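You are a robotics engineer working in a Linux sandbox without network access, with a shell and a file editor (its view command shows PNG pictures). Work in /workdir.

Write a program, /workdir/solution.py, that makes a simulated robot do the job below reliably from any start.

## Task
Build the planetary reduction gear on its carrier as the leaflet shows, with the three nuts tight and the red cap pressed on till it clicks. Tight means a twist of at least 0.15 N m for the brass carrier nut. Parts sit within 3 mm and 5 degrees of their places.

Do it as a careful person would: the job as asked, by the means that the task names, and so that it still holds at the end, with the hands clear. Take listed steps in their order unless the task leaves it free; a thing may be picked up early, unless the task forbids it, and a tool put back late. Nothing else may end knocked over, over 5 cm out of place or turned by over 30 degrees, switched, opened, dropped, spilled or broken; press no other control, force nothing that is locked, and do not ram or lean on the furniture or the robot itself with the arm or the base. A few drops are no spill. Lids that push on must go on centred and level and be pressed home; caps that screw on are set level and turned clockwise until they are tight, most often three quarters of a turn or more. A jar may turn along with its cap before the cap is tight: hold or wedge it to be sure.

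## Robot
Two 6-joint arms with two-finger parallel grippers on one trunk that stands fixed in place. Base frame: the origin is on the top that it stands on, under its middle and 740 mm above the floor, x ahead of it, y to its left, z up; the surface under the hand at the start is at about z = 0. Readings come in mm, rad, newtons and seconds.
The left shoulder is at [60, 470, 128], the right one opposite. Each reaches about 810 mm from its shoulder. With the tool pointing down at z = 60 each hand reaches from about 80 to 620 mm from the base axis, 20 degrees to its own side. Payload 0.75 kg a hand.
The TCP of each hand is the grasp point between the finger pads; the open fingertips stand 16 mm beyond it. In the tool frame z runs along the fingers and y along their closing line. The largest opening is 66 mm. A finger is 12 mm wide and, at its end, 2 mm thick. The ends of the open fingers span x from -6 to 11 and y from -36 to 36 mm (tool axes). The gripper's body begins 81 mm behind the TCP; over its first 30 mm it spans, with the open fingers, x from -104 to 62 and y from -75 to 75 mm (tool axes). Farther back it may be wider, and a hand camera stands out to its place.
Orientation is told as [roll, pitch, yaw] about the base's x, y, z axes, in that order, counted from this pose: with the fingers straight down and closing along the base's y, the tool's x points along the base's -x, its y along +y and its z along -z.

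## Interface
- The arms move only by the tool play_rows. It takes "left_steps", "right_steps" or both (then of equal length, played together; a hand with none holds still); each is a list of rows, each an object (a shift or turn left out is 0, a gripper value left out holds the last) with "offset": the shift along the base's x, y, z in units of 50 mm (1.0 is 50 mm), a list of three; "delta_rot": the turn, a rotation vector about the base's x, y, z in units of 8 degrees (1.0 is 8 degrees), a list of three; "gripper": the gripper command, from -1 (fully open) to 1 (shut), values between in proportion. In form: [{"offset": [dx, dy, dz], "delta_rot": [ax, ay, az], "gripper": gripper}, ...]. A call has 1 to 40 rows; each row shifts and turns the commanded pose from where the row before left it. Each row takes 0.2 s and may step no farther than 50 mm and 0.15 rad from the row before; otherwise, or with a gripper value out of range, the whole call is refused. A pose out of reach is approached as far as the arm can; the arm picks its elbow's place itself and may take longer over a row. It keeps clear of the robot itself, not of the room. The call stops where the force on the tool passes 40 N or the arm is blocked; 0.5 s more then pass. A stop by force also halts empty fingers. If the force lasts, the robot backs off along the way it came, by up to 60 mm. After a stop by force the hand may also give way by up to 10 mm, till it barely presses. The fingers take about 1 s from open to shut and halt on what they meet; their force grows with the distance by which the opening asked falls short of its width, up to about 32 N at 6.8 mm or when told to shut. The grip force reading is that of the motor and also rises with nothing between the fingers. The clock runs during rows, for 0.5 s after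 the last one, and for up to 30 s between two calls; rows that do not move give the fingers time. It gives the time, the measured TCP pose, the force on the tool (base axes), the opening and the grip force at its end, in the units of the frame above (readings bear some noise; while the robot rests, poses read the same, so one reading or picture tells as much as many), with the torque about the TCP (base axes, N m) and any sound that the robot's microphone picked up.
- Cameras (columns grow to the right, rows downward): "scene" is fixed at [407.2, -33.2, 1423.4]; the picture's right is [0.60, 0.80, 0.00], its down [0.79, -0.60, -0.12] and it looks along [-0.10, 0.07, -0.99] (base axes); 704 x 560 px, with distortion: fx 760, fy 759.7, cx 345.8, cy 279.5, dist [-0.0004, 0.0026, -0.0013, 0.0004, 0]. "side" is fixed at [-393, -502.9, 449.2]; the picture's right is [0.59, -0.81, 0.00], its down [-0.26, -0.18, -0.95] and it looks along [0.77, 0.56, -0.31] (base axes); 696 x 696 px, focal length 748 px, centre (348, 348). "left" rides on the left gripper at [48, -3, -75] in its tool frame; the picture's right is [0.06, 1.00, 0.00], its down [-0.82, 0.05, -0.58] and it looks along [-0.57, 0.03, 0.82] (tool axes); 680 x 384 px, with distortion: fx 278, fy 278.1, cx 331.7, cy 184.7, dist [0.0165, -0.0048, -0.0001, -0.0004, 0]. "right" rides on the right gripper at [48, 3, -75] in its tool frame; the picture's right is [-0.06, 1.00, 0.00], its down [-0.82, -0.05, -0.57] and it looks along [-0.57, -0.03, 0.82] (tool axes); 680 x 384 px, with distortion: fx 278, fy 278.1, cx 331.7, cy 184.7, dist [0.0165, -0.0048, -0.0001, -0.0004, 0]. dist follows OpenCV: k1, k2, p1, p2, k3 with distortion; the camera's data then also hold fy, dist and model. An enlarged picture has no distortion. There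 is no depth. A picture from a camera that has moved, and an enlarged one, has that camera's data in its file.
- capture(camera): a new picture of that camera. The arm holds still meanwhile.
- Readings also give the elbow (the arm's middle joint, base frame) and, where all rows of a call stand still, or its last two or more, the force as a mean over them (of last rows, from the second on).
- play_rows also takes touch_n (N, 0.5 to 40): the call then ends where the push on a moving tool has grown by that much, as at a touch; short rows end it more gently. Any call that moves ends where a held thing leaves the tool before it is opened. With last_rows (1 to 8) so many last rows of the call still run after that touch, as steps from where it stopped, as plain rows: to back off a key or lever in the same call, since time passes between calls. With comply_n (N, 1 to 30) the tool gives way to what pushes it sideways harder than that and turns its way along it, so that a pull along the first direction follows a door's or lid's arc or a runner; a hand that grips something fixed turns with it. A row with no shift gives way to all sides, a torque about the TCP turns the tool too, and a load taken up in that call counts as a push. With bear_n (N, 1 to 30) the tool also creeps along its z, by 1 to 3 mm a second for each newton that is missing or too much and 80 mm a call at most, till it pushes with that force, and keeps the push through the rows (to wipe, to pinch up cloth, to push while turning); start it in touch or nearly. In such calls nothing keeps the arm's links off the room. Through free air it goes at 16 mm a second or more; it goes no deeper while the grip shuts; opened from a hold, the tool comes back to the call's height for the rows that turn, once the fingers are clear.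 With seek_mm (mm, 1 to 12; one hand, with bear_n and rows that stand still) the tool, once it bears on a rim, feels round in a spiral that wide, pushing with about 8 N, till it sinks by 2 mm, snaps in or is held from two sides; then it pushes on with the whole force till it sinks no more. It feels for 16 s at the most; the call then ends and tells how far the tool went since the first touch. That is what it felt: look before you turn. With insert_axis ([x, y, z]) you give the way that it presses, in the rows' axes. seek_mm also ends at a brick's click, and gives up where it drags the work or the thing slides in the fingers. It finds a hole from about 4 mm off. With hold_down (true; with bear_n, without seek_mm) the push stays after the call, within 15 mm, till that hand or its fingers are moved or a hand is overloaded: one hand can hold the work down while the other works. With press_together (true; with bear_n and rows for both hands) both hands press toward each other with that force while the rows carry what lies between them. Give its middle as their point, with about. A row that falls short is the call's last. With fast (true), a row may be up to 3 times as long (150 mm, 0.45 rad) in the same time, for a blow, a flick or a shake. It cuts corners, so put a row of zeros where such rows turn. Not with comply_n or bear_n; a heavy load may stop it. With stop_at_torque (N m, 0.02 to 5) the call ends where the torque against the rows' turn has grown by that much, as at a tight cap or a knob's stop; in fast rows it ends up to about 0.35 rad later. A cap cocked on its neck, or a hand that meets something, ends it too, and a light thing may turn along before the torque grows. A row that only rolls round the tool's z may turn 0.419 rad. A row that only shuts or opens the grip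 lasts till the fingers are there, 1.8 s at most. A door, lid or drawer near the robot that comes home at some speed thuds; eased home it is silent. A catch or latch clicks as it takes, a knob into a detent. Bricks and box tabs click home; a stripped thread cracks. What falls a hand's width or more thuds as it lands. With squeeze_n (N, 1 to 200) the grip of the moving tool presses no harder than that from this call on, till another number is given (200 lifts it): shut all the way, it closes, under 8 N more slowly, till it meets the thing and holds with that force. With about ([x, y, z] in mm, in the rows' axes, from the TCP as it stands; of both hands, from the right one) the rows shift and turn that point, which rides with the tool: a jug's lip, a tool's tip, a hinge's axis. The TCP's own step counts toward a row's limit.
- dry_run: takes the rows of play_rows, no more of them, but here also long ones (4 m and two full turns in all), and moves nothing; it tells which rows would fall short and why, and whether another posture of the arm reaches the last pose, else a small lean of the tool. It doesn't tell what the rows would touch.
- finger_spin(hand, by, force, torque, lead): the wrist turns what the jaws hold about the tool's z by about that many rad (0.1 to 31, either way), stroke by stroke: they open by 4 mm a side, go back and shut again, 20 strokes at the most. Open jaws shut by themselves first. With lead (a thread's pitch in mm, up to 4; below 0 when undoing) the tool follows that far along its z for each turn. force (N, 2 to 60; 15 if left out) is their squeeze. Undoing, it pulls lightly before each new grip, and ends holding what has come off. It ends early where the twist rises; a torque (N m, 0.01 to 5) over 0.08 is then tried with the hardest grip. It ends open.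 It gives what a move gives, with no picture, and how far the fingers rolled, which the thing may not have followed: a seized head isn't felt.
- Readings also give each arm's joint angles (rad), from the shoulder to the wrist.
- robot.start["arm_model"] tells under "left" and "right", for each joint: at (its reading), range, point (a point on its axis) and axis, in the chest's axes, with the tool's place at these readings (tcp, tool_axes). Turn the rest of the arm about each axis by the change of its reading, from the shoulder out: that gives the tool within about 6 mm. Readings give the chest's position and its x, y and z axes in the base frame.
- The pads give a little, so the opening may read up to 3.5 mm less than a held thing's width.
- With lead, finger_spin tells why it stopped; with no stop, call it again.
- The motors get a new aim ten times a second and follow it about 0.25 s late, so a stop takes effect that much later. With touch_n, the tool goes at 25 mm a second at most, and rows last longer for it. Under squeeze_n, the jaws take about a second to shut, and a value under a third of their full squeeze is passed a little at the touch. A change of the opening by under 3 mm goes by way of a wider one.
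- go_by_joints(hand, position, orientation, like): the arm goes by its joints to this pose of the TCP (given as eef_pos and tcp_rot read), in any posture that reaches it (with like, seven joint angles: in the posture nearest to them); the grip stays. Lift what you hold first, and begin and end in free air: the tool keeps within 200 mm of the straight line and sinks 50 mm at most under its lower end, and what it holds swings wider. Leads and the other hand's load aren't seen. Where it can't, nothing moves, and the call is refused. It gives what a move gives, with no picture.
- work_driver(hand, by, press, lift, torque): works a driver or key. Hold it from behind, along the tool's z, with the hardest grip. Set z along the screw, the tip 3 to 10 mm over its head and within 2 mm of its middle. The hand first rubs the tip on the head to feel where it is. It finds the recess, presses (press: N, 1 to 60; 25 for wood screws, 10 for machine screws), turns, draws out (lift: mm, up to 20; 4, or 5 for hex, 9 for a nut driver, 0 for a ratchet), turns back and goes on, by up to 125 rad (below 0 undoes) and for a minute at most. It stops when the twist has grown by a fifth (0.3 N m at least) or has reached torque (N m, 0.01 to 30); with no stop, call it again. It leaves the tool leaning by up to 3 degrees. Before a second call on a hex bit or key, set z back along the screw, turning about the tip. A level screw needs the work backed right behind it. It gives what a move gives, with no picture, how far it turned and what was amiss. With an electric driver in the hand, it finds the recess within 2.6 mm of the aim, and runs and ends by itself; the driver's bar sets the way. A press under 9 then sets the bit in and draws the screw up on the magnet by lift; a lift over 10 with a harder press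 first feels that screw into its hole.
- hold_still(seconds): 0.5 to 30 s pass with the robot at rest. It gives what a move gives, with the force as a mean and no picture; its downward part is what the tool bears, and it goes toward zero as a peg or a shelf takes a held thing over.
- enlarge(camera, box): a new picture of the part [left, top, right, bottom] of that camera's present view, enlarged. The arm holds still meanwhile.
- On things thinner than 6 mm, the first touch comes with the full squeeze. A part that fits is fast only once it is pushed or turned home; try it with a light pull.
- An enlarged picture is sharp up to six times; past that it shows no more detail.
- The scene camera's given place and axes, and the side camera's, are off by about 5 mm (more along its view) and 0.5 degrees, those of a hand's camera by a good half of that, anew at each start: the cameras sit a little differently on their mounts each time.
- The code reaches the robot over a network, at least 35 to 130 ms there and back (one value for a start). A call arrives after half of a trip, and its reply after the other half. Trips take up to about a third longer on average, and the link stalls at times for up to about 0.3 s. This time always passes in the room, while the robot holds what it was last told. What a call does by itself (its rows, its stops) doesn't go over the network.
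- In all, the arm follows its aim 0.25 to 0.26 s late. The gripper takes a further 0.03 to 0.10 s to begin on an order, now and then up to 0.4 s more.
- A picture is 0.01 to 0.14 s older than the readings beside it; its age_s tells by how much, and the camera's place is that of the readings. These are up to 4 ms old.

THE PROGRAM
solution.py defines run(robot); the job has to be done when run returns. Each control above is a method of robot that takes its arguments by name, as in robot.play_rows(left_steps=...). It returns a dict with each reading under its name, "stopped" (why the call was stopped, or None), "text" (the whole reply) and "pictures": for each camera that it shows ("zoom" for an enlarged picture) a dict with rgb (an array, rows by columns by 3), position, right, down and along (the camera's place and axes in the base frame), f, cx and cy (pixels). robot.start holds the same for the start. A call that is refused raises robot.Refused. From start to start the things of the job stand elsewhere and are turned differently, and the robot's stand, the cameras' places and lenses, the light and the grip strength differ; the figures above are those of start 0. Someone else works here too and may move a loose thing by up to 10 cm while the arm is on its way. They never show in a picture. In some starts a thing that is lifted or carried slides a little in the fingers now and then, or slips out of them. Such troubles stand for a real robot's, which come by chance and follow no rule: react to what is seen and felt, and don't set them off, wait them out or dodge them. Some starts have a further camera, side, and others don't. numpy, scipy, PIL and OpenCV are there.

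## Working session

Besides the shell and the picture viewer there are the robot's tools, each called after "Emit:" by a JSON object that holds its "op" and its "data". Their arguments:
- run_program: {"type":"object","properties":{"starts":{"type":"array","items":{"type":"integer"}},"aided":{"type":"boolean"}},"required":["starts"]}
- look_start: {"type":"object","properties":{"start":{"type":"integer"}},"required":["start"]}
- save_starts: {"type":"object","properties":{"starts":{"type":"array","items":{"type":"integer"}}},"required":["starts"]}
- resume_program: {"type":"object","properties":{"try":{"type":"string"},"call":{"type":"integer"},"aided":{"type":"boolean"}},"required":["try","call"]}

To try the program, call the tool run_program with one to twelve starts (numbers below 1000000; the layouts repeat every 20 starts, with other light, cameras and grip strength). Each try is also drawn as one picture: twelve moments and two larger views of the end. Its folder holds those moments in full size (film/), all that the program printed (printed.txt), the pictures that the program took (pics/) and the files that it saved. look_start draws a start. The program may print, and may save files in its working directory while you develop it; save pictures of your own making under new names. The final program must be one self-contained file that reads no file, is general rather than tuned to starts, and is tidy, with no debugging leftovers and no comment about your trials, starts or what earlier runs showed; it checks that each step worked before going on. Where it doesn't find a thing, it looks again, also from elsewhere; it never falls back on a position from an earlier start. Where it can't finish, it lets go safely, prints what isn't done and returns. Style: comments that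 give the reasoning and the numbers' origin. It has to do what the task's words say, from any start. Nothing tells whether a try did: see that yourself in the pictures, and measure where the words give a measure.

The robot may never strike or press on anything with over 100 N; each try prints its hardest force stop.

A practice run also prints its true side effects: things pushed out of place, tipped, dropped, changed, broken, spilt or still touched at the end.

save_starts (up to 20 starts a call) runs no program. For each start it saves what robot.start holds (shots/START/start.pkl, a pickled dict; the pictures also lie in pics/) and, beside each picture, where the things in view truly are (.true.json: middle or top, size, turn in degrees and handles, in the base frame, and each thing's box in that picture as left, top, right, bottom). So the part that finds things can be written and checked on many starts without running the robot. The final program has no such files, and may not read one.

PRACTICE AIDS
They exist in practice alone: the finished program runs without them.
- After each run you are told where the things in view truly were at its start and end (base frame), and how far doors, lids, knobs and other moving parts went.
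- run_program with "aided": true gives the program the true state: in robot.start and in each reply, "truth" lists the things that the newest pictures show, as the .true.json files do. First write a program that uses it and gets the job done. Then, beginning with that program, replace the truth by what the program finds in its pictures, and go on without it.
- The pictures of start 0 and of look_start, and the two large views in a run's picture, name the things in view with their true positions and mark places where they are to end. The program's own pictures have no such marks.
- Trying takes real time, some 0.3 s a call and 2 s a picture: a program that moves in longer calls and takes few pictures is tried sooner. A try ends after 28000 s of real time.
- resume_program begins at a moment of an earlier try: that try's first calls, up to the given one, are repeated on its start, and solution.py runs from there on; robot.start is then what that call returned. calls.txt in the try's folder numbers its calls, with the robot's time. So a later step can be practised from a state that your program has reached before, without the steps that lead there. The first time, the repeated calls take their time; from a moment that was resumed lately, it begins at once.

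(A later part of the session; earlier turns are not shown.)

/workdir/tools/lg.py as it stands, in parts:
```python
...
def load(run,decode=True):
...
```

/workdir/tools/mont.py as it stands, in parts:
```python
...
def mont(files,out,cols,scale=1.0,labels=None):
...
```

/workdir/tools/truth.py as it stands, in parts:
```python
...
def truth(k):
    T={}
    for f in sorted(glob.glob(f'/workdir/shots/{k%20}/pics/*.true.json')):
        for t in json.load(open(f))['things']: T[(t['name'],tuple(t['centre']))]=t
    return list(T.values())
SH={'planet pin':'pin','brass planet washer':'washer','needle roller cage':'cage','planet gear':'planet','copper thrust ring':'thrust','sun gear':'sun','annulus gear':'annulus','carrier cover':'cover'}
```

```bash
cd /workdir; cat exp/fingers.py exp/look.py exp/harness.py exp/exp.py
```

```text
def finger_shape(opening):
    s = Shape()
    for side in (-1, 1):
        y = opening / 2 - 0.12
        outer, near, far = np.array([(8.4, y + 1.49, 16), (8.34, y, 16), (-1.68, y, 16)]) * (1, side, 1)
        s.line(outer, near, 3).line(near, far, 14)
        s.line(outer, outer + 25 * np.array([0.189, 0.479 * side, -1]), 30)
        s.line(far, far + 25 * np.array([-0.352, 0.096 * side, -1]), 30)
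    return s

def finger_body(opening, heights):
    """Corners of both fingers at these heights over their tips: [finger, height, corner]."""
    s = np.asarray(heights, float)
    xs, ys = (-1.7 - 0.352 * s, 8.4 + 0.189 * s), (0.096 * s, 1.5 + 0.479 * np.minimum(s, 55))
    one = np.stack([np.c_[x, opening / 2 + y, 16 - s] for x in xs for y in ys], 1)
    return np.array([one, one * (1, -1, 1)])
def look(arm, centre=None, size=None):
    """The hand camera's picture, enlarged round centre so that it shows size (mm) across."""
    T = arm.tool() @ arm.mount
    lens = arm.robot.start['pictures'][arm.side]
    if centre is None:
        reply = arm.robot.capture(camera=arm.side)
    else:
        frame = np.array(lens['rgb'].shape[1::-1], float)
        P = apply(inv(T), centre)
        half = frame / 2 * np.clip(lens['f'] * size * np.linalg.norm(P) / P[2] ** 2 / frame[1], 1 / 6, 0.99)
        middle = np.clip(np.array([lens['cx'], lens['cy']]) + lens['f'] * P[:2] / P[2], half, frame - half)
        reply = arm.robot.enlarge(camera=arm.side, box=[float(v) for v in (*(middle - half), *(middle + half))])
    view = View(next(iter(reply['pictures'].values())), T)
    mask_fingers(view, arm.mount, arm.width)
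    return view

def mask_fingers(view, mount, opening):
    for finger in finger_body(opening, [0, 55, 75]):
        hull = cv2.convexHull(view.project(apply(inv(mount), finger.reshape(-1, 3))).astype(np.int32))
        cv2.fillConvexPoly(view.blind, hull, 1)
        cv2.polylines(view.blind, [hull], True, 1, int(view.f / 100) + 5)

def viewpoint(arm, target, distance, yaw, tilt=0.0, lean=0.0, off=18 * DEG):
    """The tool's pose from which the camera sees target this far away, clear of the fingertips."""
    R = about_z(yaw) @ turn(lean * X) @ about_y(tilt) @ DOWN
    return pose(target - R @ (arm.mount[:3, 3] + distance * np.array([-np.sin(off), 0, np.cos(off)])), R)

def shifted(view, T, pixels):
    T = T.copy()
    T[:2, 3] += pixels * T[2, 3] / view.f
    return T

LOOSE = [10, 10, 10, 0.1, 0.1, 0.1]
PRIOR = np.r_[[0.05] * 6, [0.002] * 3, [2.5] * 3, [0.005] * 3]

def calibrate(arms, sightings, carrier):
    """Least squares over both arms' errors and the carrier's pose, which is level at a known height."""
    for _ in range(6):
        level = pose((*carrier[:2, 3], DISC_TOP), about_z(heading(carrier[:, 0])))
        x = np.r_[arms[0].errors, arms[1].errors, step_between(level, carrier)]
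        A = np.diag(1 / np.r_[PRIOR, PRIOR, 100, 100, 0.1, 0.0003, 0.0003, 0.3] ** 2)
        b = -A @ x
        misses = []
        for arm, q, fit in sightings:
            H, first = np.zeros((6, 36)), 15 * arms.index(arm)
            seen = arm.mount @ fit.T
            H[:, first + 9:first + 15] = carried(fit.T)
            noise = fit.covariance + np.diag(np.repeat([0.1, 0.0003], 3) ** 2)
            if q is None:
                miss = step_between(np.eye(4), seen)
            else:
                joints = carried(seen) @ arm.rates(arm.true_angles(q))
                H[:, first:first + 6] = joints
                H[:, first + 6:first + 9] = (joints * arm.weights(q))[:, [1, 2, 4]]
                H[:, 30:] = -np.eye(6)
                noise = noise + carried(seen) @ np.diag(np.repeat([0.15, 0.001], 3) ** 2) @ carried(seen).T
                miss = step_between(carrier, arm.tool(q) @ seen)
            weight = np.linalg.inv(noise)
            misses.append((miss, miss @ weight @ miss))
            weight /= 1 + (miss @ weight @ miss / 30 if _ > 2 else 0)
            A += H.T @ weight @ H
            b -= H.T @ weight @ miss
        change = np.linalg.solve(A, b)
        arms[0].errors, arms[1].errors, carrier = x[:15] + change[:15], x[15:30] + change[15:30], nudged(carrier, change[30:])
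    return carrier, misses

def find_fingers(arm, view):
    view.blind[:] = 0
    shape, T = finger_shape(arm.width), inv(arm.mount)
    scores, shifts = view.slide(shape, T, int(view.f * 0.07), 1 + int(view.f / 500))
    return view.fit(shape, shifted(view, T, shifts[scores.argmax()]), [4, 4, 4, 0.01, 0.01, 0.01], 6)

def find_carrier(view, guess, reach):
    tries = []
    yaws, heights = ((0, -0.06, 0.06, -0.12, 0.12), (0, -15, 15)) if reach > 20 else ((0,), (0,))
    for yaw in yaws:
        for height in heights:
            T = inv(view.T) @ guess @ pose(height * Z, about_z(yaw))
            scores, shifts = view.slide(CARRIER, T, int(reach * view.f / T[2, 3]), 3)
            tries.append((scores.max(), shifted(view, T, shifts[scores.argmax()])))
    tries.sort(key=lambda t: -t[0])
    best = max((view.fit(CARRIER, T, LOOSE, 8) for _, T in tries[:4]), key=lambda fit: fit.score)
    return view.fit(CARRIER, best.T, LOOSE, 3)

import pickle
np.set_printoptions(precision=2,suppress=True,linewidth=200)
class H:
    def __init__(s,robot):
        s.robot=robot=_Rec(robot); s.L,s.R=s.arms=[Arm(robot,x) for x in('left','right')]; s.out=open('out.txt','w',buffering=1)
        import glob
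        best=None
        for k in (4,24,44,64):
            st=pickle.load(open(f'/workdir/runs/008_start{k}/log.pkl','rb'))['r']
            d=np.abs(np.array(st['pictures']['scene']['position'])-robot.start['pictures']['scene']['position']).sum()
            if best is None or d<best[0]: best=(d,k)
        s.k=k=best[1]; S,errs,car=pickle.load(open(f'/workdir/runs/008_start{k}/cal.pkl','rb'))
        class F: pass
        SS=[]
        for side,q,T,cov,sc in S: f=F(); f.T,f.covariance=T,cov; SS.append((s.L if side=='left' else s.R,q,f))
        s.L.errors,s.R.errors=errs; s.car,_=calibrate(s.arms,SS,car); s.n=0
    def log(s,*a): print(s.robot.n,*a,file=s.out)
    def state(s,a,T=None,tag=''):
        s.log(tag,'err',(a.tool()[:3,3]-T[:3,3]) if T is not None else a.tool()[:3,3],'F',a.force,'w',a.width,'g',a.reply[a.side+'_grip_force'],a.reply['stopped'] or '',[l for l in a.reply['text'].split('\n') if 'sound' in l or 'heard' in l] or '')
    def go(s,a,T,high=150):
        A=a.tool(); A1=A.copy(); A1[2,3]=max(A[2,3],high); B1=T.copy(); B1[2,3]=max(T[2,3],high)
        for M in (A1,B1):
            while a.solve(M)[2]<.45: M[:2,3]-=3*unit((M[:3,3]-a.shoulder)[:2])
        q1,q2,q3=a.solve(A1),a.solve(B1),a.solve(T); assert a.slack(q3)>0,(T,q3)
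        p=(a.leg(a.q,q1,True,25) if A1[2,3]>A[2,3]+1 else [])+a.leg(q1,q2,False,40)+(a.leg(q2,q3,True,20) if B1[2,3]>T[2,3]+1 else [])
        a.follow(p); s.state(a,T,'go')
    def park(s,a): sg=1 if a is s.L else -1; s.go(a,pose([330,400*sg,230],about_z(-.3*sg)@DOWN),170)
    def shot(s,a,c,size,tag,items=()):
        s.robot.tag=tag; v=look(a,c,size); return v
    def save(s,v,items,tag):
        img=v.rgb.copy()
        for shape,T in items:
            for p in v.outline(shape,T)[2]: cv2.circle(img,tuple(np.round(p*16).astype(int)),8,(0,255,0),-1,cv2.LINE_AA,4)
        cv2.putText(img,tag,(5,375),0,.6,(255,255,0),1); cv2.imwrite(f'v{s.n:03d}.jpg',img[...,::-1]); s.n+=1
    def spot(s,a,kind,T,reach=6,tag='',free=False,size=None):
        v=s.shot(a,apply(T,[0,0,kind.height/2]),size or max(2*kind.radius,kind.height)+2*reach+12,kind.name+' '+tag); tries=[]
        for yaw in ([0] if not kind.turns else np.arange(-5,6)*.06 if kind is COVER else np.arange(-2,2)/4*2*np.pi/kind.turns):
            C=inv(v.T)@T@pose(R=about_z(yaw)); sc,sh=v.slide(kind.shape,C,int(reach*v.f/C[2,3]),3); tries.append((sc.max(),shifted(v,C,sh[sc.argmax()])))
        tries.sort(key=lambda t:-t[0]); t=.15 if free else .004
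        f=max((v.fit(kind.shape,C,[3,3,2 if free else .7,t,t,.1 if kind.turns else .001],8 if free else 6) for _,C in tries[:2]),key=lambda f:f.score)
        if free: f=v.fit(kind.shape,f.T,[3,3,2,t,t,.1 if kind.turns else .001],5)
        s.save(v,[(kind.shape,f.T)],kind.name+' '+tag); W=v.T@f.T
        s.log('spot',kind.name,tag,round(f.score,2),step_between(T,W)*[1,1,1,57,57,57],W[:3,3]); return W
    def grasp(s,kind,T,yaw,tilt=0,h=None,out=0,x=0):
        R=about_z(yaw)@about_y(tilt)@DOWN; p=apply(T,[0,0,kind.hold_height if h is None else h])+out*(about_z(yaw)@Y)
        return pose(p-R@(TIP+x*X),R)
    def up(s,T,d): T=T.copy(); T[2,3]+=d; return T
    def pick(s,a,kind,T,yaw,tilt=0,h=None,squeeze=20,out=0,lift=40,gap=12,x=0,phase=None):
        if a.opening<60: a.grip(66)
        s.go(a,s.up(s.grasp(kind,T,yaw,tilt,h,out),kind.height-kind.hold_height+45)); T=s.spot(a,kind,T,12,'before')
        T=pose(T[:3,3],about_z(heading(T[:,0]))) if abs(T[2,2])>.99 else T
        if phase is not None: yaw+=wrap(heading(T[:,0])+phase-np.pi/2-yaw,2*np.pi/kind.turns)
        G=s.grasp(kind,T,yaw,tilt,h,out,x); a.grip(min(66,2*kind.hold_radius+gap))
        a.move(G,12); s.state(a,G,'down'); a.grip(0,squeeze_n=squeeze); s.state(a,G,'shut')
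        hold=inv(a.tool())@T; a.load={COVER:5.5,ANNULUS:4.3,SUN:1.7,PLANET:.9}.get(kind,0); a.unsure(a.load*.5,0); a.move(s.up(G,lift),10); s.state(a,s.up(G,lift),'lifted')
        return inv(a.tool())@s.spot(a,kind,a.tool()@hold,4,'held',True)
    def put(s,a,kind,hold,T,over=30,press=2,gap=8,steps=None,high=170,carrier=False,keep=False,exact=False,extra=0):
        now=a.tool()@hold; turnby=heading(T[:3,3]-a.shoulder)-heading(now[:3,3]-a.shoulder)+extra
        if exact: turnby+=wrap(heading(T[:,0])-heading(now[:,0])-turnby,2*np.pi/kind.turns)
        G=pose(T[:3,3],about_z(turnby)@align(now[:3,2],Z)@now[:3,:3])@inv(hold); s.go(a,s.up(G,over),high)
        hold=inv(a.tool())@s.spot(a,kind,a.tool()@hold,3,'over',True)
        if carrier:
            v=s.shot(a,s.car[:3,3],150,'carrier'); v.hiders=[(kind.shape,inv(a.mount)@hold)]; f=v.fit(CARRIER,inv(v.T)@s.car,[1,1,.5,.002,.002,.003],5); s.save(v,[(CARRIER,f.T)],'carrier')
            s.log('carrier',round(f.score,2),step_between(s.car,v.T@f.T)*[1,1,1,57,57,57]); T=v.T@f.T@inv(s.car)@T
        now=a.tool()@hold; spin=about_z(wrap(heading(T[:,0])-heading(now[:,0]),2*np.pi/kind.turns)) if exact else np.eye(3)
        G=pose(T[:3,3],spin@align(now[:3,2],Z)@now[:3,:3])@inv(hold)
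        for z in (steps or [])+[-press]:
            a.follow(a.leg(a.q,a.solve(s.up(G,z)),True,4),free=False); s.state(a,s.up(G,z),f'put {z}')
        s.spot(a,kind,a.tool()@hold,3,'down',True)
        if keep: return
        a.load=0; a.lean=a.lean*0; a.send([a.command(a.q,a.lean)]*2); s.state(a,G,'relax')
        a.grip(min(66,a.width+gap)); s.state(a,G,'open'); a.move(s.up(G,60),10); a.grip(66)
        return s.spot(a,kind,T,5,'after',True)
def run(robot):
    import pickle
    np.set_printoptions(precision=2,suppress=True,linewidth=200)
    robot=_Rec(robot); arms=L,R=[Arm(robot,s) for s in('left','right')]; S=[]; meta=[]
    carrier=pose([275,100,42]); out=open('out.txt','w')
    def shot(a,c,size,tag):
        robot.tag=tag; v=look(a,c,size); meta.append((tag,a.side,a.q.copy(),a.width)); return v
    def go(a,T):
        q=a.solve(T)
        if a.slack(q)<0 or T[2,3]<85: print('no',T[:3,3],q,file=out); return False
        a.move(T,45,False); print('move err',a.tool()[:3,3]-T[:3,3],file=out); return True
    def bearing(a,p): return heading(np.array(p)-a.shoulder)
    for a,sg in((R,-1),(L,1)):
        go(a,pose([300,380*sg,260],about_z(-.4*sg)@about_y(.5)@DOWN))
        for w in(66,20):
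            a.grip(w); v=shot(a,apply(a.tool(),TIP),w*.56+22,'fingers'); f=find_fingers(a,v); S.append((a,None,f)); print('finger',f.score,file=out)
            carrier,m=calibrate(arms,S,carrier)
        a.grip(66)
    plans={L:[(330,0,-.12,0),(220,-1.2,.1,0),(230,1.2,.1,0),(300,0,-.35,0),(260,-2.2,-.1,0),(280,.3,-.15,.45),(280,-.3,-.15,-.45),(200,0,0,0)],
           R:[(360,0,-.2,0),(280,0,-.3,0),(420,.3,-.6,0),(400,-.5,-.6,.2),(330,.8,-.3,-.4),(330,-.8,-.3,.4),(480,0,-.7,0)]}
    for a in arms:
        first=True
        for d,yaw,tilt,lean in plans[a]:
            c=carrier[:3,3]
            if not go(a,viewpoint(a,c,d,bearing(a,c)+yaw,tilt,lean)): continue
            v=shot(a,c,290 if first else 175,'carrier'); f=find_carrier(v,carrier,75 if first else 15); first=False
            print(a.side,round(f.score,2),step_between(carrier,v.T@f.T)*[1,1,1,57,57,57],file=out)
            if f.score>.3: S.append((a,a.q.copy(),f)); carrier,m=calibrate(arms,S,carrier)
        go(a,pose([300,380*(1 if a is L else -1),260],about_z(-.4 if a is L else .4)@DOWN))
    for a in arms: print(a.side,a.errors[:9]/DEG,a.errors[9:12],a.errors[12:]/DEG)
    print(carrier[:3,3],heading(carrier[:,0])/DEG,np.array([x[1] for x in m]))
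    for x in m: print(x[0]*[1,1,1,57,57,57],file=out)
    pickle.dump(([(a.side,q,f.T,f.covariance,f.score) for a,q,f in S],[a.errors for a in arms],carrier),open('cal.pkl','wb'))
    for a,items in((L,[('planet',[239,198,20],60),('sun',[420,125,30],70),('thrust',[420,35,23],55),('cage',[288,310,20],40),('annulus',[401,236,22],150),('lean',[163,310,15],70),('board',[180,450,12],200),('board',[480,450,12],200),('cleats',[250,75,20],230)]),
                   (R,[('cover',[403,-85,28],125),('washer',[295,-113,23],45),('socket',[227,-113,20],45),('pin',[362,-235,30],55),('cap',[420,-255,20],70),('nut',[150,-230,10],100),('nut2',[480,-280,10],90),('board',[180,-280,12],200),('board',[480,-280,12],200)])):
        for name,p,size in items:
            p=np.array(p,float)
            for yaw,tilt in([(0,0),(1.2,-.3),(-1.2,-.3)] if name not in('board','cleats','lean') else [(0,-.2)]):
                if go(a,viewpoint(a,p,300 if size>170 else 220 if size>100 else 175,bearing(a,p)+yaw,tilt)): shot(a,p,size,name)
        go(a,pose([300,380*(1 if a is L else -1),260],about_z(-.4 if a is L else .4)@DOWN))
    pickle.dump(meta,open('meta.pkl','wb'))
```

```bash
cd /workdir; cat exp/e1.py exp/e2.py exp/e3.py; cat tools/mk.sh tools/lg.py tools/show.py tools/vs.py tools/mont.py tools/r8.py tools/truth.py tools/vz.py; ls runs shots/0 shots/0/* view
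```

```text
def run(robot):
    h=H(robot); L,R=h.L,h.R; h.park(R); h.park(L)
    P=lambda x,y,z,a=0: pose([x,y,z],about_z(a*DEG))
    seat=lambda p,z: h.car@pose(p+z*Z)
    if h.k==4:
        hold=h.pick(R,PIN,P(355.7,-238.5,12),.7); T=h.put(R,PIN,hold,P(335,-5,12,40),high=130); h.park(R)
        hold=h.pick(L,PIN,T,-.9); h.put(L,PIN,hold,seat(PINS[0],-10)@P(0,0,0,-50),over=25,steps=[14,8,4,0,-3],press=6,carrier=True)
        hold=h.pick(L,CAGE,P(289.4,307.7,12),-.6); h.put(L,CAGE,hold,seat(PINS[0],0),over=45,steps=[30,22,15,8],press=1,carrier=True)
    if h.k==24:
        hold=h.pick(L,ANNULUS,P(401.4,232.3,12,5.2),0,out=61,squeeze=200,lift=25)
        robot.hold_still(seconds=3); h.spot(L,ANNULUS,L.tool()@hold,4,'later',True)
        L.move(h.up(L.tool(),-25),5); h.state(L); L.grip(22); L.move(h.up(L.tool(),50),10); L.grip(66)
        hold=h.pick(L,PLANET,P(239,196.5,12,1.9),-(90-13.15)*DEG+45*DEG); h.put(L,PLANET,hold,P(330,170,12,1.9),high=110)
    if h.k==44:
        hold=h.pick(L,THRUST,P(417.7,31.2,21),-.9,tilt=-.1); T=h.put(L,THRUST,hold,P(370,130,14.5),high=130,press=0)
        T=pose([T[0,3],T[1,3],12]); hold=h.pick(L,THRUST,T,-.9,h=-1); h.put(L,THRUST,hold,seat(np.zeros(3),0)@P(0,0,0,0),over=62,steps=[54,46,42],press=-25,carrier=True)
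    if h.k==64:
        hold=h.pick(L,COVER,P(398.7,-88.8,21,-.6),-1.0,tilt=-.5,h=13,squeeze=200,lift=25)
        h.put(L,COVER,hold,seat(np.zeros(3),19.6),over=36,steps=[26,20,14,8],press=3,carrier=True,high=190)
def run(robot):
    h=H(robot); L,R=h.L,h.R; robot=h.robot; h.park(R); h.park(L)
    P=lambda x,y,z,a=0: pose([x,y,z],about_z(a*DEG))
    seat=lambda p,z,a=0: h.car@pose(p+z*Z,about_z(a))
    def ferry(kind,T,yaw,to=P(345,-5,12),**k):
        hold=h.pick(R,kind,T,yaw,**k); T=h.put(R,kind,hold,to,high=130); h.park(R); return pose([T[0,3],T[1,3],to[2,3]],about_z(heading(T[:,0])))
    def spin(**k):
        r=robot.finger_spin(hand='left',**k); h.log(k,r['text'][:900].replace('\n',' | ')); L.take_in(r); L.lose_aim(); L.opening=L.width; h.state(L)
    def nut(T,k,release):
        hold=h.pick(L,NUT,T,-.9,x=-3.4,phase=30*DEG,h=10)
        h.put(L,NUT,hold,seat(STUDS[k],29),over=24,steps=[16,12,9,6,3,0],press=3,carrier=True,keep=True)
        L.lean=L.lean*0; L.send([L.command(L.q,L.lean)]*2); h.state(L,None,'relax')
        if release: L.grip(27); h.spot(L,NUT,L.tool()@hold,4,'released',True)
        for by,tq in ((3,.2),(6,.2),(12,.2),(12,.25),(3,.3)):
            spin(by=by,force=15,torque=tq,lead=1.25); h.spot(L,NUT,L.tool()@hold,4,'spun',True)
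        L.move(h.up(L.tool(),50),10); L.grip(66); h.spot(L,NUT,seat(STUDS[k],29),6,'end',True)
    if h.k==4:
        hold=h.pick(R,COVER,P(398.7,-88.8,21,-.6),.85,tilt=-.25,h=12,squeeze=200,lift=25)
        h.put(R,COVER,hold,seat(np.zeros(3),19.6),over=36,steps=[26,20,14,8],press=3,carrier=True,high=140,exact=True)
        T=ferry(NUT,P(132.6,-217.4,0,22),.6,phase=30*DEG); nut(T,0,False)
    if h.k==24:
        hold=h.pick(L,COVER,P(398.7,-88.8,21,-.6),-1.0+np.pi-.25,tilt=.42,h=13,squeeze=200,lift=25)
        h.put(L,COVER,hold,seat(np.zeros(3),19.6),over=36,steps=[26,20,14,8],press=3,carrier=True,high=140,exact=True); h.park(L)
        T=ferry(NUT,P(132.6,-217.4,0,22),.6,phase=30*DEG); nut(T,0,True)
    if h.k==44:
        T=ferry(CAP,P(418.4,-269.1,12),.6)
        hold=h.pick(L,CAP,T,-.9); h.put(L,CAP,hold,seat(np.zeros(3),39),over=20,steps=[11,7,4,1,-2,-6,-10,-15,-20],press=25,carrier=True)
        for l in robot_texts(h): h.log(l)
    if h.k==64:
        T=ferry(PIN,P(355.7,-238.5,12),.7); hold=h.pick(L,PIN,T,-.9); h.put(L,PIN,hold,seat(PINS[0],-10),over=25,press=2,carrier=True)
        hold=h.pick(L,THRUST,P(417.7,31.2,21),-.9,tilt=-.1); h.put(L,THRUST,hold,seat(np.zeros(3),.5),over=60,press=-5,carrier=True,extra=-.6)
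        hold=h.pick(L,WASHER,P(290.4,-57.9,21),-1.1,tilt=-.1); h.put(L,WASHER,hold,seat(PINS[0],.5),over=38,press=-5,carrier=True,extra=1)
        hold=h.pick(L,CAGE,P(289.4,307.7,12),-.6); h.put(L,CAGE,hold,seat(PINS[0],3.5),over=36,press=1,carrier=True,extra=1)
        T=P(419.1,121.4,12,-.5); h.go(L,viewpoint(L,T[:3,3],260,-.8)); T=h.spot(L,SUN,T,70,'find')
        hold=h.pick(L,SUN,pose([T[0,3],T[1,3],12],about_z(heading(T[:,0]))),-.8); S=h.put(L,SUN,hold,seat(np.zeros(3),3.5),over=56,steps=[40,20],press=1,carrier=True)
        a=heading(h.car[:,0]); fs=heading(S[:,0]); u=(fs-a)*20/2/np.pi; fp=a+np.pi+(.5-u)*2*np.pi/16
        hold=h.pick(L,PLANET,P(239,196.5,12,1.9),-.3,phase=11.25*DEG); S=h.put(L,PLANET,hold,seat(PINS[0],3.5,fp-a),over=34,steps=[22,17,13,9,5],press=1,carrier=True,exact=True,extra=.6,gap=6)
        v=(heading(S[:,0])-a-np.pi)*16/2/np.pi; fa=a+(v+.5)*2*np.pi/52
        hold=h.pick(L,ANNULUS,P(401.4,232.3,12,5.2),0,out=61,squeeze=200,lift=25); h.put(L,ANNULUS,hold,seat(np.zeros(3),.5,fa-a),over=60,steps=[30,22,18,14,10,5],press=1,carrier=True,exact=True,extra=.5,gap=5)
def robot_texts(h):
    h.robot.f.flush(); f=open('log.pkl','rb'); out=[]
    while True:
        try: d=pickle.load(f)
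        except EOFError: return out
        for l in d['r'].get('text','').split('\n'):
            if not any(l.startswith(x) for x in('left','right','clock','chest')) and d['call']=='play_rows': out.append(f"{d['n']} {l}")
def run(robot):
    now=robot.start; print(list(now))
    st=pickle.load(open('/workdir/runs/010_start24/log.pkl','rb'))['r']
    for p in st['pictures'].values(): p['rgb']=cv2.imdecode(p['rgb'],1)
    robot.start=st; h=H(robot); L=h.L; robot=h.robot
    L.take_in(robot.hold_still(seconds=.5)); L.lose_aim(); L.opening=L.width
    def spot(tag):
        nonlocal N
        N=h.spot(L,NUT,N,3,tag,True); return N
    N=pose([279.1,112.7,77.2],L.tool()[:3,:3]@DOWN); L.grip(36); spot('start')
    L.move(h.up(L.tool(),25),10); L.roll(-2.7-L.q[5])
    def tq(tag): h.state(L,None,tag); h.log('   q5',round(L.q[5],3),'aim',round(L.aim[5],3),'M',L.reply['left_wrist_torque'],'clock',L.reply['clock'])
    for k in range(9):
        spot(f'stroke {k}'); yaw=heading(L.tool()[:,1])-np.pi/2
        G=pose([N[0,3],N[1,3],N[2,3]+10+16],about_z(yaw)@DOWN)
        h.log('phase',wrap(yaw+np.pi/2-heading(N[:,0]),60*DEG)/DEG)
        L.move(G,6); h.state(L,G,'down'); L.grip(0,squeeze_n=200); h.state(L,G,'shut')
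        L.follow([L.solve(h.up(L.tool(),-1))],free=False); tq('pressed')
        q5=L.q[5]
        for part in range(4): L.roll(1.3,.4 if k<4 else .2); tq('rolled')
        L.roll(-.03); L.grip(34); tq('open'); N=pose(N[:3,3],about_z(q5-L.q[5])@N[:3,:3])
        L.move(h.up(L.tool(),6),6); L.roll(-2.7-L.q[5]+.17*(k%3)); 
#!/bin/sh
cd /workdir && cat src/a_base.py src/b_vision.py src/c_parts.py exp/fingers.py src/d_arm.py exp/look.py src/dev.py exp/harness.py $1 > solution.py && python -c "exec(open('solution.py').read())"
import pickle,cv2,numpy as np
def load(run,decode=True):
    out=[]
    with open(f'/workdir/runs/{run}/log.pkl','rb') as f:
        while True:
            try: d=pickle.load(f)
            except (EOFError,pickle.UnpicklingError): break
            out.append(d)
    last={}
    for d in out:
        if 'left_eef_pos' in d['r']: last=d['r']
        d['state']=last
    return out
def pic(d,name=None):
    ps=d['r']['pictures']
    p=dict(ps[name] if name else next(iter(ps.values())))
    p['rgb']=np.ascontiguousarray(cv2.imdecode(p['rgb'],1)[...,::-1]); return p
def pics(L): return [d for d in L[1:] if d['r'].get('pictures') and d['call'] in('capture','enlarge')]
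import sys; sys.path.insert(0,'/workdir/tools')
from lg import *; from mont import mont
run,cols,scale=sys.argv[1],int(sys.argv[2]),float(sys.argv[3])
P=pics(load(run)); idx=[]
for a in sys.argv[4:]:
    if ':' in a: i,j=a.split(':'); idx+=list(range(len(P)))[int(i or 0):int(j or len(P))]
    else: idx.append(int(a))
mont([pic(P[i])['rgb'] for i in idx],'/workdir/view/a.png',cols,scale,[f"{i} n{P[i]['n']} {P[i]['tag']}" for i in idx]); print(len(P))
import sys,glob; sys.path.insert(0,'/workdir/tools')
from mont import mont; import cv2
cols,scale=int(sys.argv[1]),float(sys.argv[2]); ims=[]; labs=[]
for a in sys.argv[3:]:
    run,*rs=a.split(','); fs=sorted(glob.glob(f'/workdir/runs/{run}/v*.jpg'))
    idx=[]
    for r in rs or [':']:
        if ':' in r: i,j=r.split(':'); idx+=list(range(len(fs)))[int(i or 0):int(j or len(fs))]
        else: idx.append(int(r))
    for i in idx: ims.append(cv2.imread(fs[i])[...,::-1]); labs.append(f'{run[4:]} {i}')
mont(ims,'/workdir/view/a.png',cols,scale,labs)
import sys
from PIL import Image, ImageDraw
def mont(files,out,cols,scale=1.0,labels=None):
    ims=[Image.open(f).convert('RGB') if isinstance(f,str) else Image.fromarray(f) for f in files]
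    w=int(max(i.width for i in ims)*scale);h=int(max(i.height for i in ims)*scale)
    rows=(len(ims)+cols-1)//cols
    M=Image.new('RGB',(w*cols,h*rows))
    for k,i in enumerate(ims):
        i=i.resize((int(i.width*scale),int(i.height*scale)),Image.LANCZOS)
        d=ImageDraw.Draw(i); d.text((3,3),labels[k] if labels else (files[k][-24:] if isinstance(files[k],str) else str(k)),fill=(255,255,0))
        M.paste(i,((k%cols)*w,(k//cols)*h))
    M.save(out)
if __name__=='__main__':
    mont(sys.argv[4:],sys.argv[1],int(sys.argv[2]),float(sys.argv[3]))
import pickle,sys
sys.path.insert(0,'/workdir/tools')
for f in ('src/a_base.py','src/b_vision.py','exp/shapes.py','src/d_arm.py','exp/look.py','tools/vz.py'): exec(open('/workdir/'+f).read())
class Rb: pass
VIEWS={}
for k in (4,24,44,64):
    run=f'008_start{k}'; LL=load(run); r=Rb(); r.start=dict(LL[0]['r']); r.start['pictures']={n:pic(LL[0],n) for n in LL[0]['r']['pictures']}
    arms={s:Arm(r,s) for s in('left','right')}; S,errs,car=pickle.load(open(f'/workdir/runs/{run}/cal.pkl','rb'))
    arms['left'].errors,arms['right'].errors=errs
    for d,(tag,side,q,w) in zip(pics(LL),pickle.load(open(f'/workdir/runs/{run}/meta.pkl','rb'))):
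        VIEWS.setdefault(tag,[]).append((k,d,arms[side].tool(q)@arms[side].mount,arms[side].mount,w))
def views(tag,ks=(4,24,44,64)):
    out=[]
    for k,d,T,m,w in VIEWS[tag]:
        if k in ks: v=View(pic(d),T); mask_fingers(v,m,w); v.k=k; out.append(v)
    return out
import json,glob,numpy as np
def truth(k):
    T={}
    for f in sorted(glob.glob(f'/workdir/shots/{k%20}/pics/*.true.json')):
        for t in json.load(open(f))['things']: T[(t['name'],tuple(t['centre']))]=t
    return list(T.values())
SH={'planet pin':'pin','brass planet washer':'washer','needle roller cage':'cage','planet gear':'planet','copper thrust ring':'thrust','sun gear':'sun','annulus gear':'annulus','carrier cover':'cover'}
import sys; sys.path.insert(0,'/workdir/tools')
import numpy as np, cv2
from lg import *; from mont import mont
np.set_printoptions(precision=2,suppress=True,linewidth=200)
def draw(view,items,scale=2,img=None):
    img=cv2.resize(view.rgb,None,fx=scale,fy=scale,interpolation=cv2.INTER_CUBIC) if img is None else img
    cols=[(0,255,0),(255,0,255),(0,255,255),(255,80,80),(255,255,0),(80,120,255)]
    for k,(shape,T) in enumerate(items):
        _,_,uv,n,_=view.outline(shape,T)
        for p in uv: cv2.circle(img,tuple(np.round(((p+0.5)*scale-0.5)*16).astype(int)),14,cols[k%6],-1,cv2.LINE_AA,4)
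    return img
def match(v,S,T,w=0.8):
    _,_,uv,n,l=v.outline(S,T)
    if len(uv)<5: return 0,1e-6
    o,c=v.crossings(uv,n,3*w)
    return (c*np.exp(-.5*(o/w)**2)).max(1)@l, l.sum()
def scan(build,D,key,vs,Ts,span,n=13,w=0.9):
    xs=D[key]+np.linspace(-span,span,n); sc=[]
    for x in xs:
        S=build({**D,key:x}); m=np.array([match(v,S,T,w) for v,T in zip(vs,Ts)]).sum(0); sc.append(m[0]/m[1])
    sc=np.array(sc); k=sc.argmax()
    if 0<k<n-1: return xs[k]+(xs[1]-xs[0])*0.5*(sc[k-1]-sc[k+1])/(sc[k-1]-2*sc[k]+sc[k+1])
    return xs[k]
def bundle(build,D,keys,vs,Ts,spread,iters=6,width=1.2):
    """joint Gauss-Newton over dims and poses, by numeric normal displacement"""
    from scipy.spatial import cKDTree
    D=dict(D); Ts=list(Ts); E=list(Ts)
    for it in range(iters):
        S=build(D); Sk=[build({**D,k:D[k]+0.01}) for k in keys]
        A=np.eye(len(keys))*1.0; b=np.zeros(len(keys)); keep=[]
        for v,T,E0 in zip(vs,Ts,E):
            pts,P,uv,n,l=v.outline(S,T)
            o,c=v.crossings(uv,n,3*width); pull=c*np.exp(-.5*(o/width)**2); tot=pull.sum(1); tg=(pull*o).sum(1)/(tot+1e-9); w=l/12*tot/(tot+.25)/.5
            push=v.f*np.c_[n,-(n*P[:,:2]).sum(1)/P[:,2]]/P[:,2:]@T[:3,:3]; J=np.c_[push,np.cross(pts,push)]
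            eye=inv(T)[:3,3]; K=[]
            def allpts(s):
                so=s.solids; s.solids=[]; p=s.edges(eye)[0]; s.solids=so; return p
            p0=allpts(S); idx=cKDTree(p0).query(pts)[1]
            for s in Sk:
                p1=allpts(s)
                K.append((((p1-p0)[idx]*push).sum(1)/0.01) if len(p1)==len(p0) else np.zeros(len(pts)))
            K=np.array(K).T; B=np.diag(1/np.array(spread,float)**2)
            H=J.T@(w[:,None]*J)+B; G=J.T@(w[:,None]*K); g=J.T@(w*tg)-B@step_between(E0,T); Hi=np.linalg.inv(H)
            A+=K.T@(w[:,None]*K)-G.T@Hi@G; b+=K.T@(w*tg)-G.T@Hi@g; keep.append((Hi,G,g))
        d=np.linalg.solve(A,b)*1.3
        for k,x in zip(keys,d): D[k]+=x
        Ts=[nudged(T,Hi@(g-G@d)) for T,(Hi,G,g) in zip(Ts,keep)]
    return D,Ts
def show(D): return ' '.join(f'{k}={v:.2f}' for k,v in D.items())
def shifted(view,T,d):
    T=T.copy(); T[:2,3]+=d*T[2,3]/view.f; return T
def gn(scene,x,sig,iters=(6,4,3,2,1.5,1,1,1),x0=None):
    """generic: scene(x)->[(view,shape,T)], shapes keep their point order"""
    from scipy.spatial import cKDTree
    x=np.array(x,float); sig=np.array(sig,float); x0=x.copy() if x0 is None else x0
    def allp(v,s,T):
        so=s.solids; s.solids=[]; p=s.edges(inv(T)[:3,3])[0]; s.solids=so; return p,v.project(apply(T,p))
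    for w in iters:
        sc=scene(x); base=[]; ms=[]
        for v,s,T in sc:
            pts,P,uv,n,l=v.outline(s,T)
            if len(pts)<3: base.append(None); continue
            o,c=v.crossings(uv,n,3*w); pull=c*np.exp(-.5*(o/w)**2); tot=pull.sum(1); ms.append(pull.max(1)@l/l.sum())
            p0,u0=allp(v,s,T); base.append((cKDTree(p0).query(pts)[1],u0,n,(pull*o).sum(1)/(tot+1e-9),l/12*tot/(tot+.25)/max(.7,w/2)**2))
        cols=[]
        for k in range(len(x)):
            y=x.copy(); h=sig[k]*1e-3; y[k]+=h; col=[]
            for (v,s,T),b in zip(scene(y),base):
                if b is None: continue
                u1=allp(v,s,T)[1]; col.append(((u1-b[1])[b[0]]*b[2]).sum(1)/h if len(u1)==len(b[1]) else np.zeros(len(b[0])))
            cols.append(np.concatenate(col))
        Jm=np.array(cols).T; tg=np.concatenate([b[3] for b in base if b]); wt=np.concatenate([b[4] for b in base if b])
        for rep in range(1):
            H=Jm.T@(wt[:,None]*Jm)+np.diag(1/sig**2); x=x+np.linalg.solve(H,Jm.T@(wt*tg)-(x-x0)/sig**2)*(1.2 if w>1 else 1)
    return x,np.array(ms),np.sqrt(np.diag(np.linalg.inv(H)))
def tcp(st,h): return pose(st[h+'_eef_pos'],Rotation.from_euler('xyz',st[h+'_tcp_rot']).as_matrix()@np.diag([-1.,1,-1]))
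shots/0/start.pkl

runs:
002_start4
003_start0
003_start1
003_start2
003_start3
003_start5
003_start6
004_start24
004_start4
005_start24
005_start4
006_start1
006_start2
006_start24
006_start4
007_start4
008_start24
008_start4
008_start44
008_start64
009_start24
009_start4
009_start44
009_start64
010_start24
010_start4
010_start44
010_start64
011_start24

shots/0:
pics
start.pkl

shots/0/pics:
000_left.json
000_left.png
000_left.true.json
000_right.json
000_right.png
000_right.true.json
000_scene.json
000_scene.png
000_scene.true.json
000_side.json
000_side.png
000_side.true.json

view:
a.png
b.png
leaf.png
m1.png
m2.png
parts.png
q24.npy
q4.npy
```

View /workdir/start0/pics/000_scene.png

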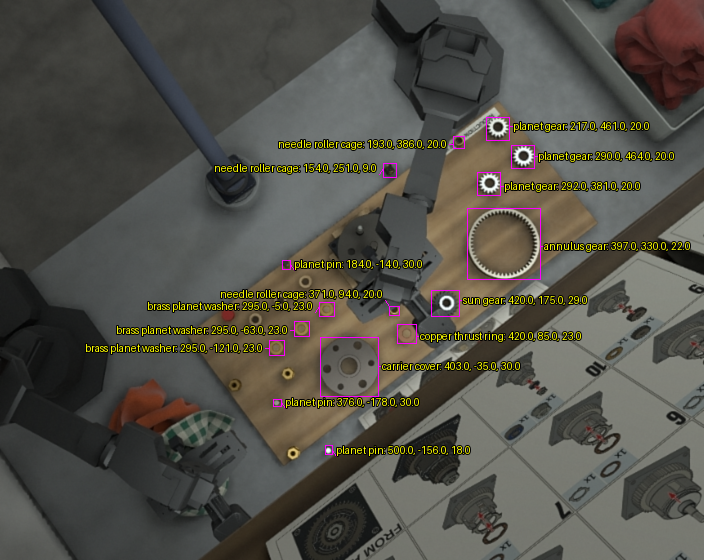

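View /workdir/start0/pics/000_left.png

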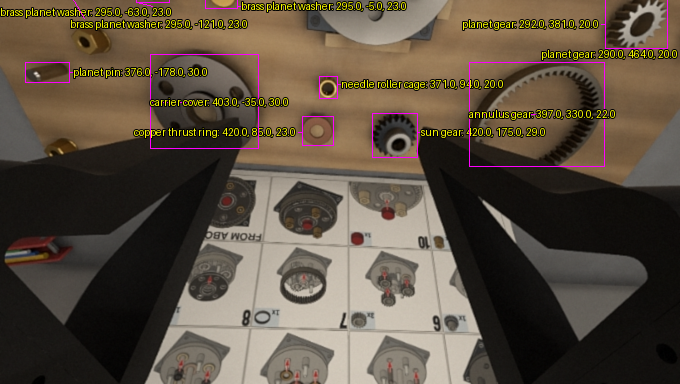

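View /workdir/start0/pics/000_side.png

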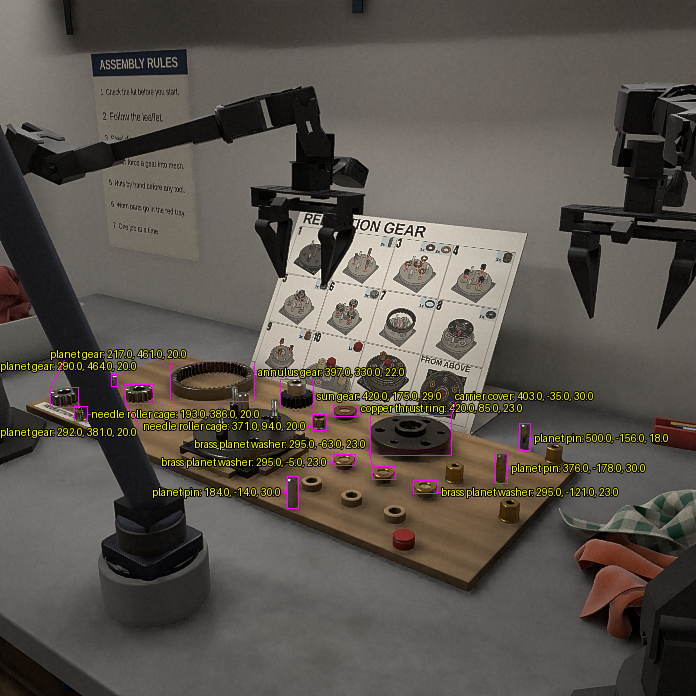

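```bash
cd /workdir; cat shots/1/pics/000_scene.true.json | head -c 1200; echo; python - <<'E'
import sys; sys.path.insert(0,'tools')
from truth import *
for k in range(20):
    T=truth(k); d={}
    for t in T: d.setdefault(SH.get(t['name'],t['name']),[]).append(t)
    print(k,' | '.join(n+':'+' '.join('(%d,%d,%d)'%tuple(t['centre']) for t in d[n]) for n in ('pin','cage','planet','sun','annulus','thrust','cover') if n in d))
E
```

```text
{"time_s": 0.0, "things": [{"name": "planet pin", "centre": [235.0, 258.0, 30.0], "size": [12.0, 12.0, 36.0], "yaw": 61.0, "tilt": 0, "foot_top_z": [12.0, 48.0], "box": [478, 333, 489, 342]}, {"name": "brass planet washer", "centre": [345.0, -55.0, 23.0], "size": [27.0, 27.0, 3.0], "yaw": -90.0, "tilt": 0, "foot_top_z": [21.0, 24.0], "box": [291, 300, 306, 315]}, {"name": "needle roller cage", "centre": [463.0, 189.0, 20.0], "size": [18.0, 18.0, 16.0], "yaw": 92.0, "tilt": 0, "foot_top_z": [12.0, 28.0], "box": [382, 430, 393, 441]}, {"name": "planet gear", "centre": [281.0, 183.0, 20.0], "size": [40.0, 40.0, 16.0], "yaw": 91.0, "tilt": 0, "foot_top_z": [12.0, 28.0], "box": [421, 329, 445, 353]}, {"name": "planet pin", "centre": [479.0, -314.0, 6.0], "size": [12.0, 12.0, 36.0], "yaw": 179.0, "tilt": 90, "foot_top_z": [-1.0, 13.0], "box": [128, 297, 147, 312]}, {"name": "brass planet washer", "centre": [345.0, -113.0, 23.0], "size": [27.0, 27.0, 3.0], "yaw": -90.0, "tilt": 0, "foot_top_z": [21.0, 24.0], "box": [262, 284, 278, 300]}, {"name": "needle roller cage", "centre": [185.0, 264.0, 8.0], "size": [18.0, 18.0, 16.0], "yaw": -35.0, "tilt": 0, "foot_top_z": [0.0, 16.0], "box": [490
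0 pin:(500,-156,18) (184,-14,30) (376,-178,30) | cage:(193,386,20) (371,94,20) (154,251,9) | planet:(290,464,20) (292,381,20) (217,461,20) | sun:(420,175,29) | annulus:(397,330,22) | thrust:(420,85,23) | cover:(403,-35,30)
1 pin:(235,258,30) (479,-314,6) (287,-214,30) | cage:(463,189,20) (185,264,8) (345,218,20) | planet:(281,183,20) (260,308,20) (199,160,8) | sun:(470,125,29) | annulus:(395,393,22) | thrust:(470,35,23) | cover:(453,-85,30)
2 pin:(249,-231,30) (199,-166,18) (206,-90,6) | cage:(262,334,20) (424,158,20) (478,141,20) | planet:(184,-31,8) (202,461,8) (277,509,16) | sun:(213,277,25) | annulus:(447,330,22) | thrust:(470,85,23) | cover:(453,-35,30)
3 pin:(459,-216,30) (325,-191,30) (564,-109,18) | cage:(280,413,20) (368,227,20) (403,59,20) | planet:(250,508,17) (220,377,18) (213,289,15) | sun:(455,171,29) | annulus:(447,330,22) | thrust:(470,85,23) | cover:(453,-35,30)
4 pin:(362,-235,30) (355,-270,30) (512,-171,18) | cage:(288,310,20) (328,388,20) (403,345,20) | planet:(158,215,14) (163,310,15) (239,198,20) | sun:(420,125,29) | annulus:(401,236,22) | thrust:(420,35,23) | cover:(403,-85,30)
5 pin:(259,21,30) (168,48,18) (164,-197,18) | cage:(215,482,20) (192,447,20) (235,284,20) | planet:(143,202,8) (271,369,20) (420,171,20) | sun:(324,445,29) | annulus:(397,330,22) | thrust:(420,85,23) | cover:(403,-35,30)
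6 pin:(204,-230,6) (182,-102,18) (195,114,18) | cage:(510,155,20) (364,412,20) (205,289,8) | planet:(230,450,17) (327,332,20) (456,386,20) | sun:(255,221,29) | annulus:(447,280,22) | thrust:(470,35,23) | cover:(453,-85,30)
7 pin:(202,-316,18) (155,73,18) (199,-133,30) | cage:(212,428,20) (358,142,20) (334,422,20) | planet:(264,258,20) (190,276,20) (168,197,17) | sun:(435,170,29) | annulus:(397,280,22) | thrust:(420,35,23) | cover:(403,-85,30)
8 pin:(202,50,18) (255,-148,30) (363,-177,30) | cage:(500,238,20) (205,163,8) (291,496,20) | planet:(409,462,20) (234,459,20) (335,432,20) | sun:(198,101,17) | annulus:(447,330,22) | thrust:(470,85,23) | cover:(453,-35,30)
9 pin:(450,-258,6) (235,-225,30) (197,93,6) | cage:(418,194,20) (258,390,20) (305,490,20) | planet:(212,387,15) (203,323,8) (236,479,20) | sun:(470,175,29) | annulus:(440,289,22) | thrust:(470,85,23) | cover:(453,-35,30)
10 pin:(226,-23,30) (214,198,18) (225,-254,18) | cage:(253,327,20) (315,453,20) (255,432,20) | planet:(196,306,8) (192,374,8) (425,431,20) | sun:(434,220,29) | annulus:(447,330,22) | thrust:(470,85,23) | cover:(453,-35,30)
11 pin:(453,-221,30) (190,66,6) (268,-225,30) | cage:(263,353,20) (211,316,9) (435,457,20) | planet:(199,237,8) (342,474,20) (261,498,20) | sun:(279,255,29) | annulus:(447,330,22) | thrust:(470,85,23) | cover:(453,-35,30)
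12 pin:(257,-252,30) (135,-115,18) (328,-105,30) | cage:(220,358,20) (363,37,20) (297,280,20) | planet:(322,386,20) (198,455,18) (136,86,8) | sun:(375,117,29) | annulus:(397,280,22) | thrust:(420,35,23) | cover:(403,-85,30)
13 pin:(464,-212,30) (185,202,30) (422,-180,30) | cage:(197,-14,20) (339,175,20) (185,313,20) | planet:(136,73,8) (301,401,20) (239,319,20) | sun:(435,139,29) | annulus:(397,280,22) | thrust:(420,35,23) | cover:(403,-85,30)
14 pin:(191,305,18) (208,134,6) (547,-131,18) | cage:(417,458,20) (251,492,20) (210,79,8) | planet:(312,274,20) (346,447,20) (204,438,8) | sun:(498,188,29) | annulus:(447,330,22) | thrust:(470,85,23) | cover:(453,-35,30)
15 pin:(430,-228,30) (194,77,18) (203,41,18) | cage:(207,162,8) (213,404,8) (202,284,8) | planet:(342,489,20) (342,279,20) (236,497,20) | sun:(446,219,29) | annulus:(447,330,22) | thrust:(470,85,23) | cover:(453,-35,30)
16 pin:(359,212,30) (200,-74,30) (252,-20,30) | cage:(160,363,8) (308,222,20) (412,174,20) | planet:(207,425,20) (153,117,8) (167,225,17) | sun:(390,93,29) | annulus:(424,375,22) | thrust:(420,35,23) | cover:(403,-85,30)
17 pin:(280,-192,30) (452,-111,30) (513,-190,30) | cage:(401,191,20) (353,466,20) (214,478,8) | planet:(181,255,8) (194,368,8) (268,257,20) | sun:(341,374,29) | annulus:(447,330,22) | thrust:(470,85,23) | cover:(453,-35,30)
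18 pin:(308,-35,30) (506,56,30) (322,-247,18) | cage:(418,151,20) (357,433,20) (235,302,20) | planet:(198,105,8) (223,495,17) (233,366,20) | sun:(470,175,29) | annulus:(447,330,22) | thrust:(470,85,23) | cover:(453,-35,30)
19 pin:(547,-162,18) (411,-280,30) (206,-35,6) | cage:(181,197,8) (189,3,8) (401,119,20) | planet:(193,107,8) (388,408,20) (308,392,20) | sun:(470,125,29) | annulus:(447,280,22) | thrust:(470,35,23) | cover:(453,-85,30)
```

```bash
cd /workdir; python - <<'E'
import sys,pickle; sys.path.insert(0,'tools')
from mont import mont
import numpy as np, cv2
ims=[]
for k in range(20):
    st=pickle.load(open(f'shots/{k}/start.pkl','rb')); p=st['pictures']['scene']
    xs=np.arange(60,640,1.25); ys=np.arange(600,-420,-1.25)
    Y,X=np.meshgrid(ys,xs[::-1]); P=np.dstack([X,Y,np.full_like(X,15)])-p['position']
    u=p['cx']+p['f']*(P@p['right'])/(P@p['along']); v=p['cy']+p['f']*(P@p['down'])/(P@p['along'])
    im=cv2.remap(p['rgb'],u.astype(np.float32),v.astype(np.float32),cv2.INTER_CUBIC)
    im=np.clip(im*(110/np.median(im)),0,255).astype(np.uint8)
    ims.append(im)
mont(ims[:10],'view/a.png',2,1.0,[str(k) for k in range(10)]); mont(ims[10:],'view/b.png',2,1.0,[str(k) for k in range(10,20)])
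E
```

```text
(no output)
```

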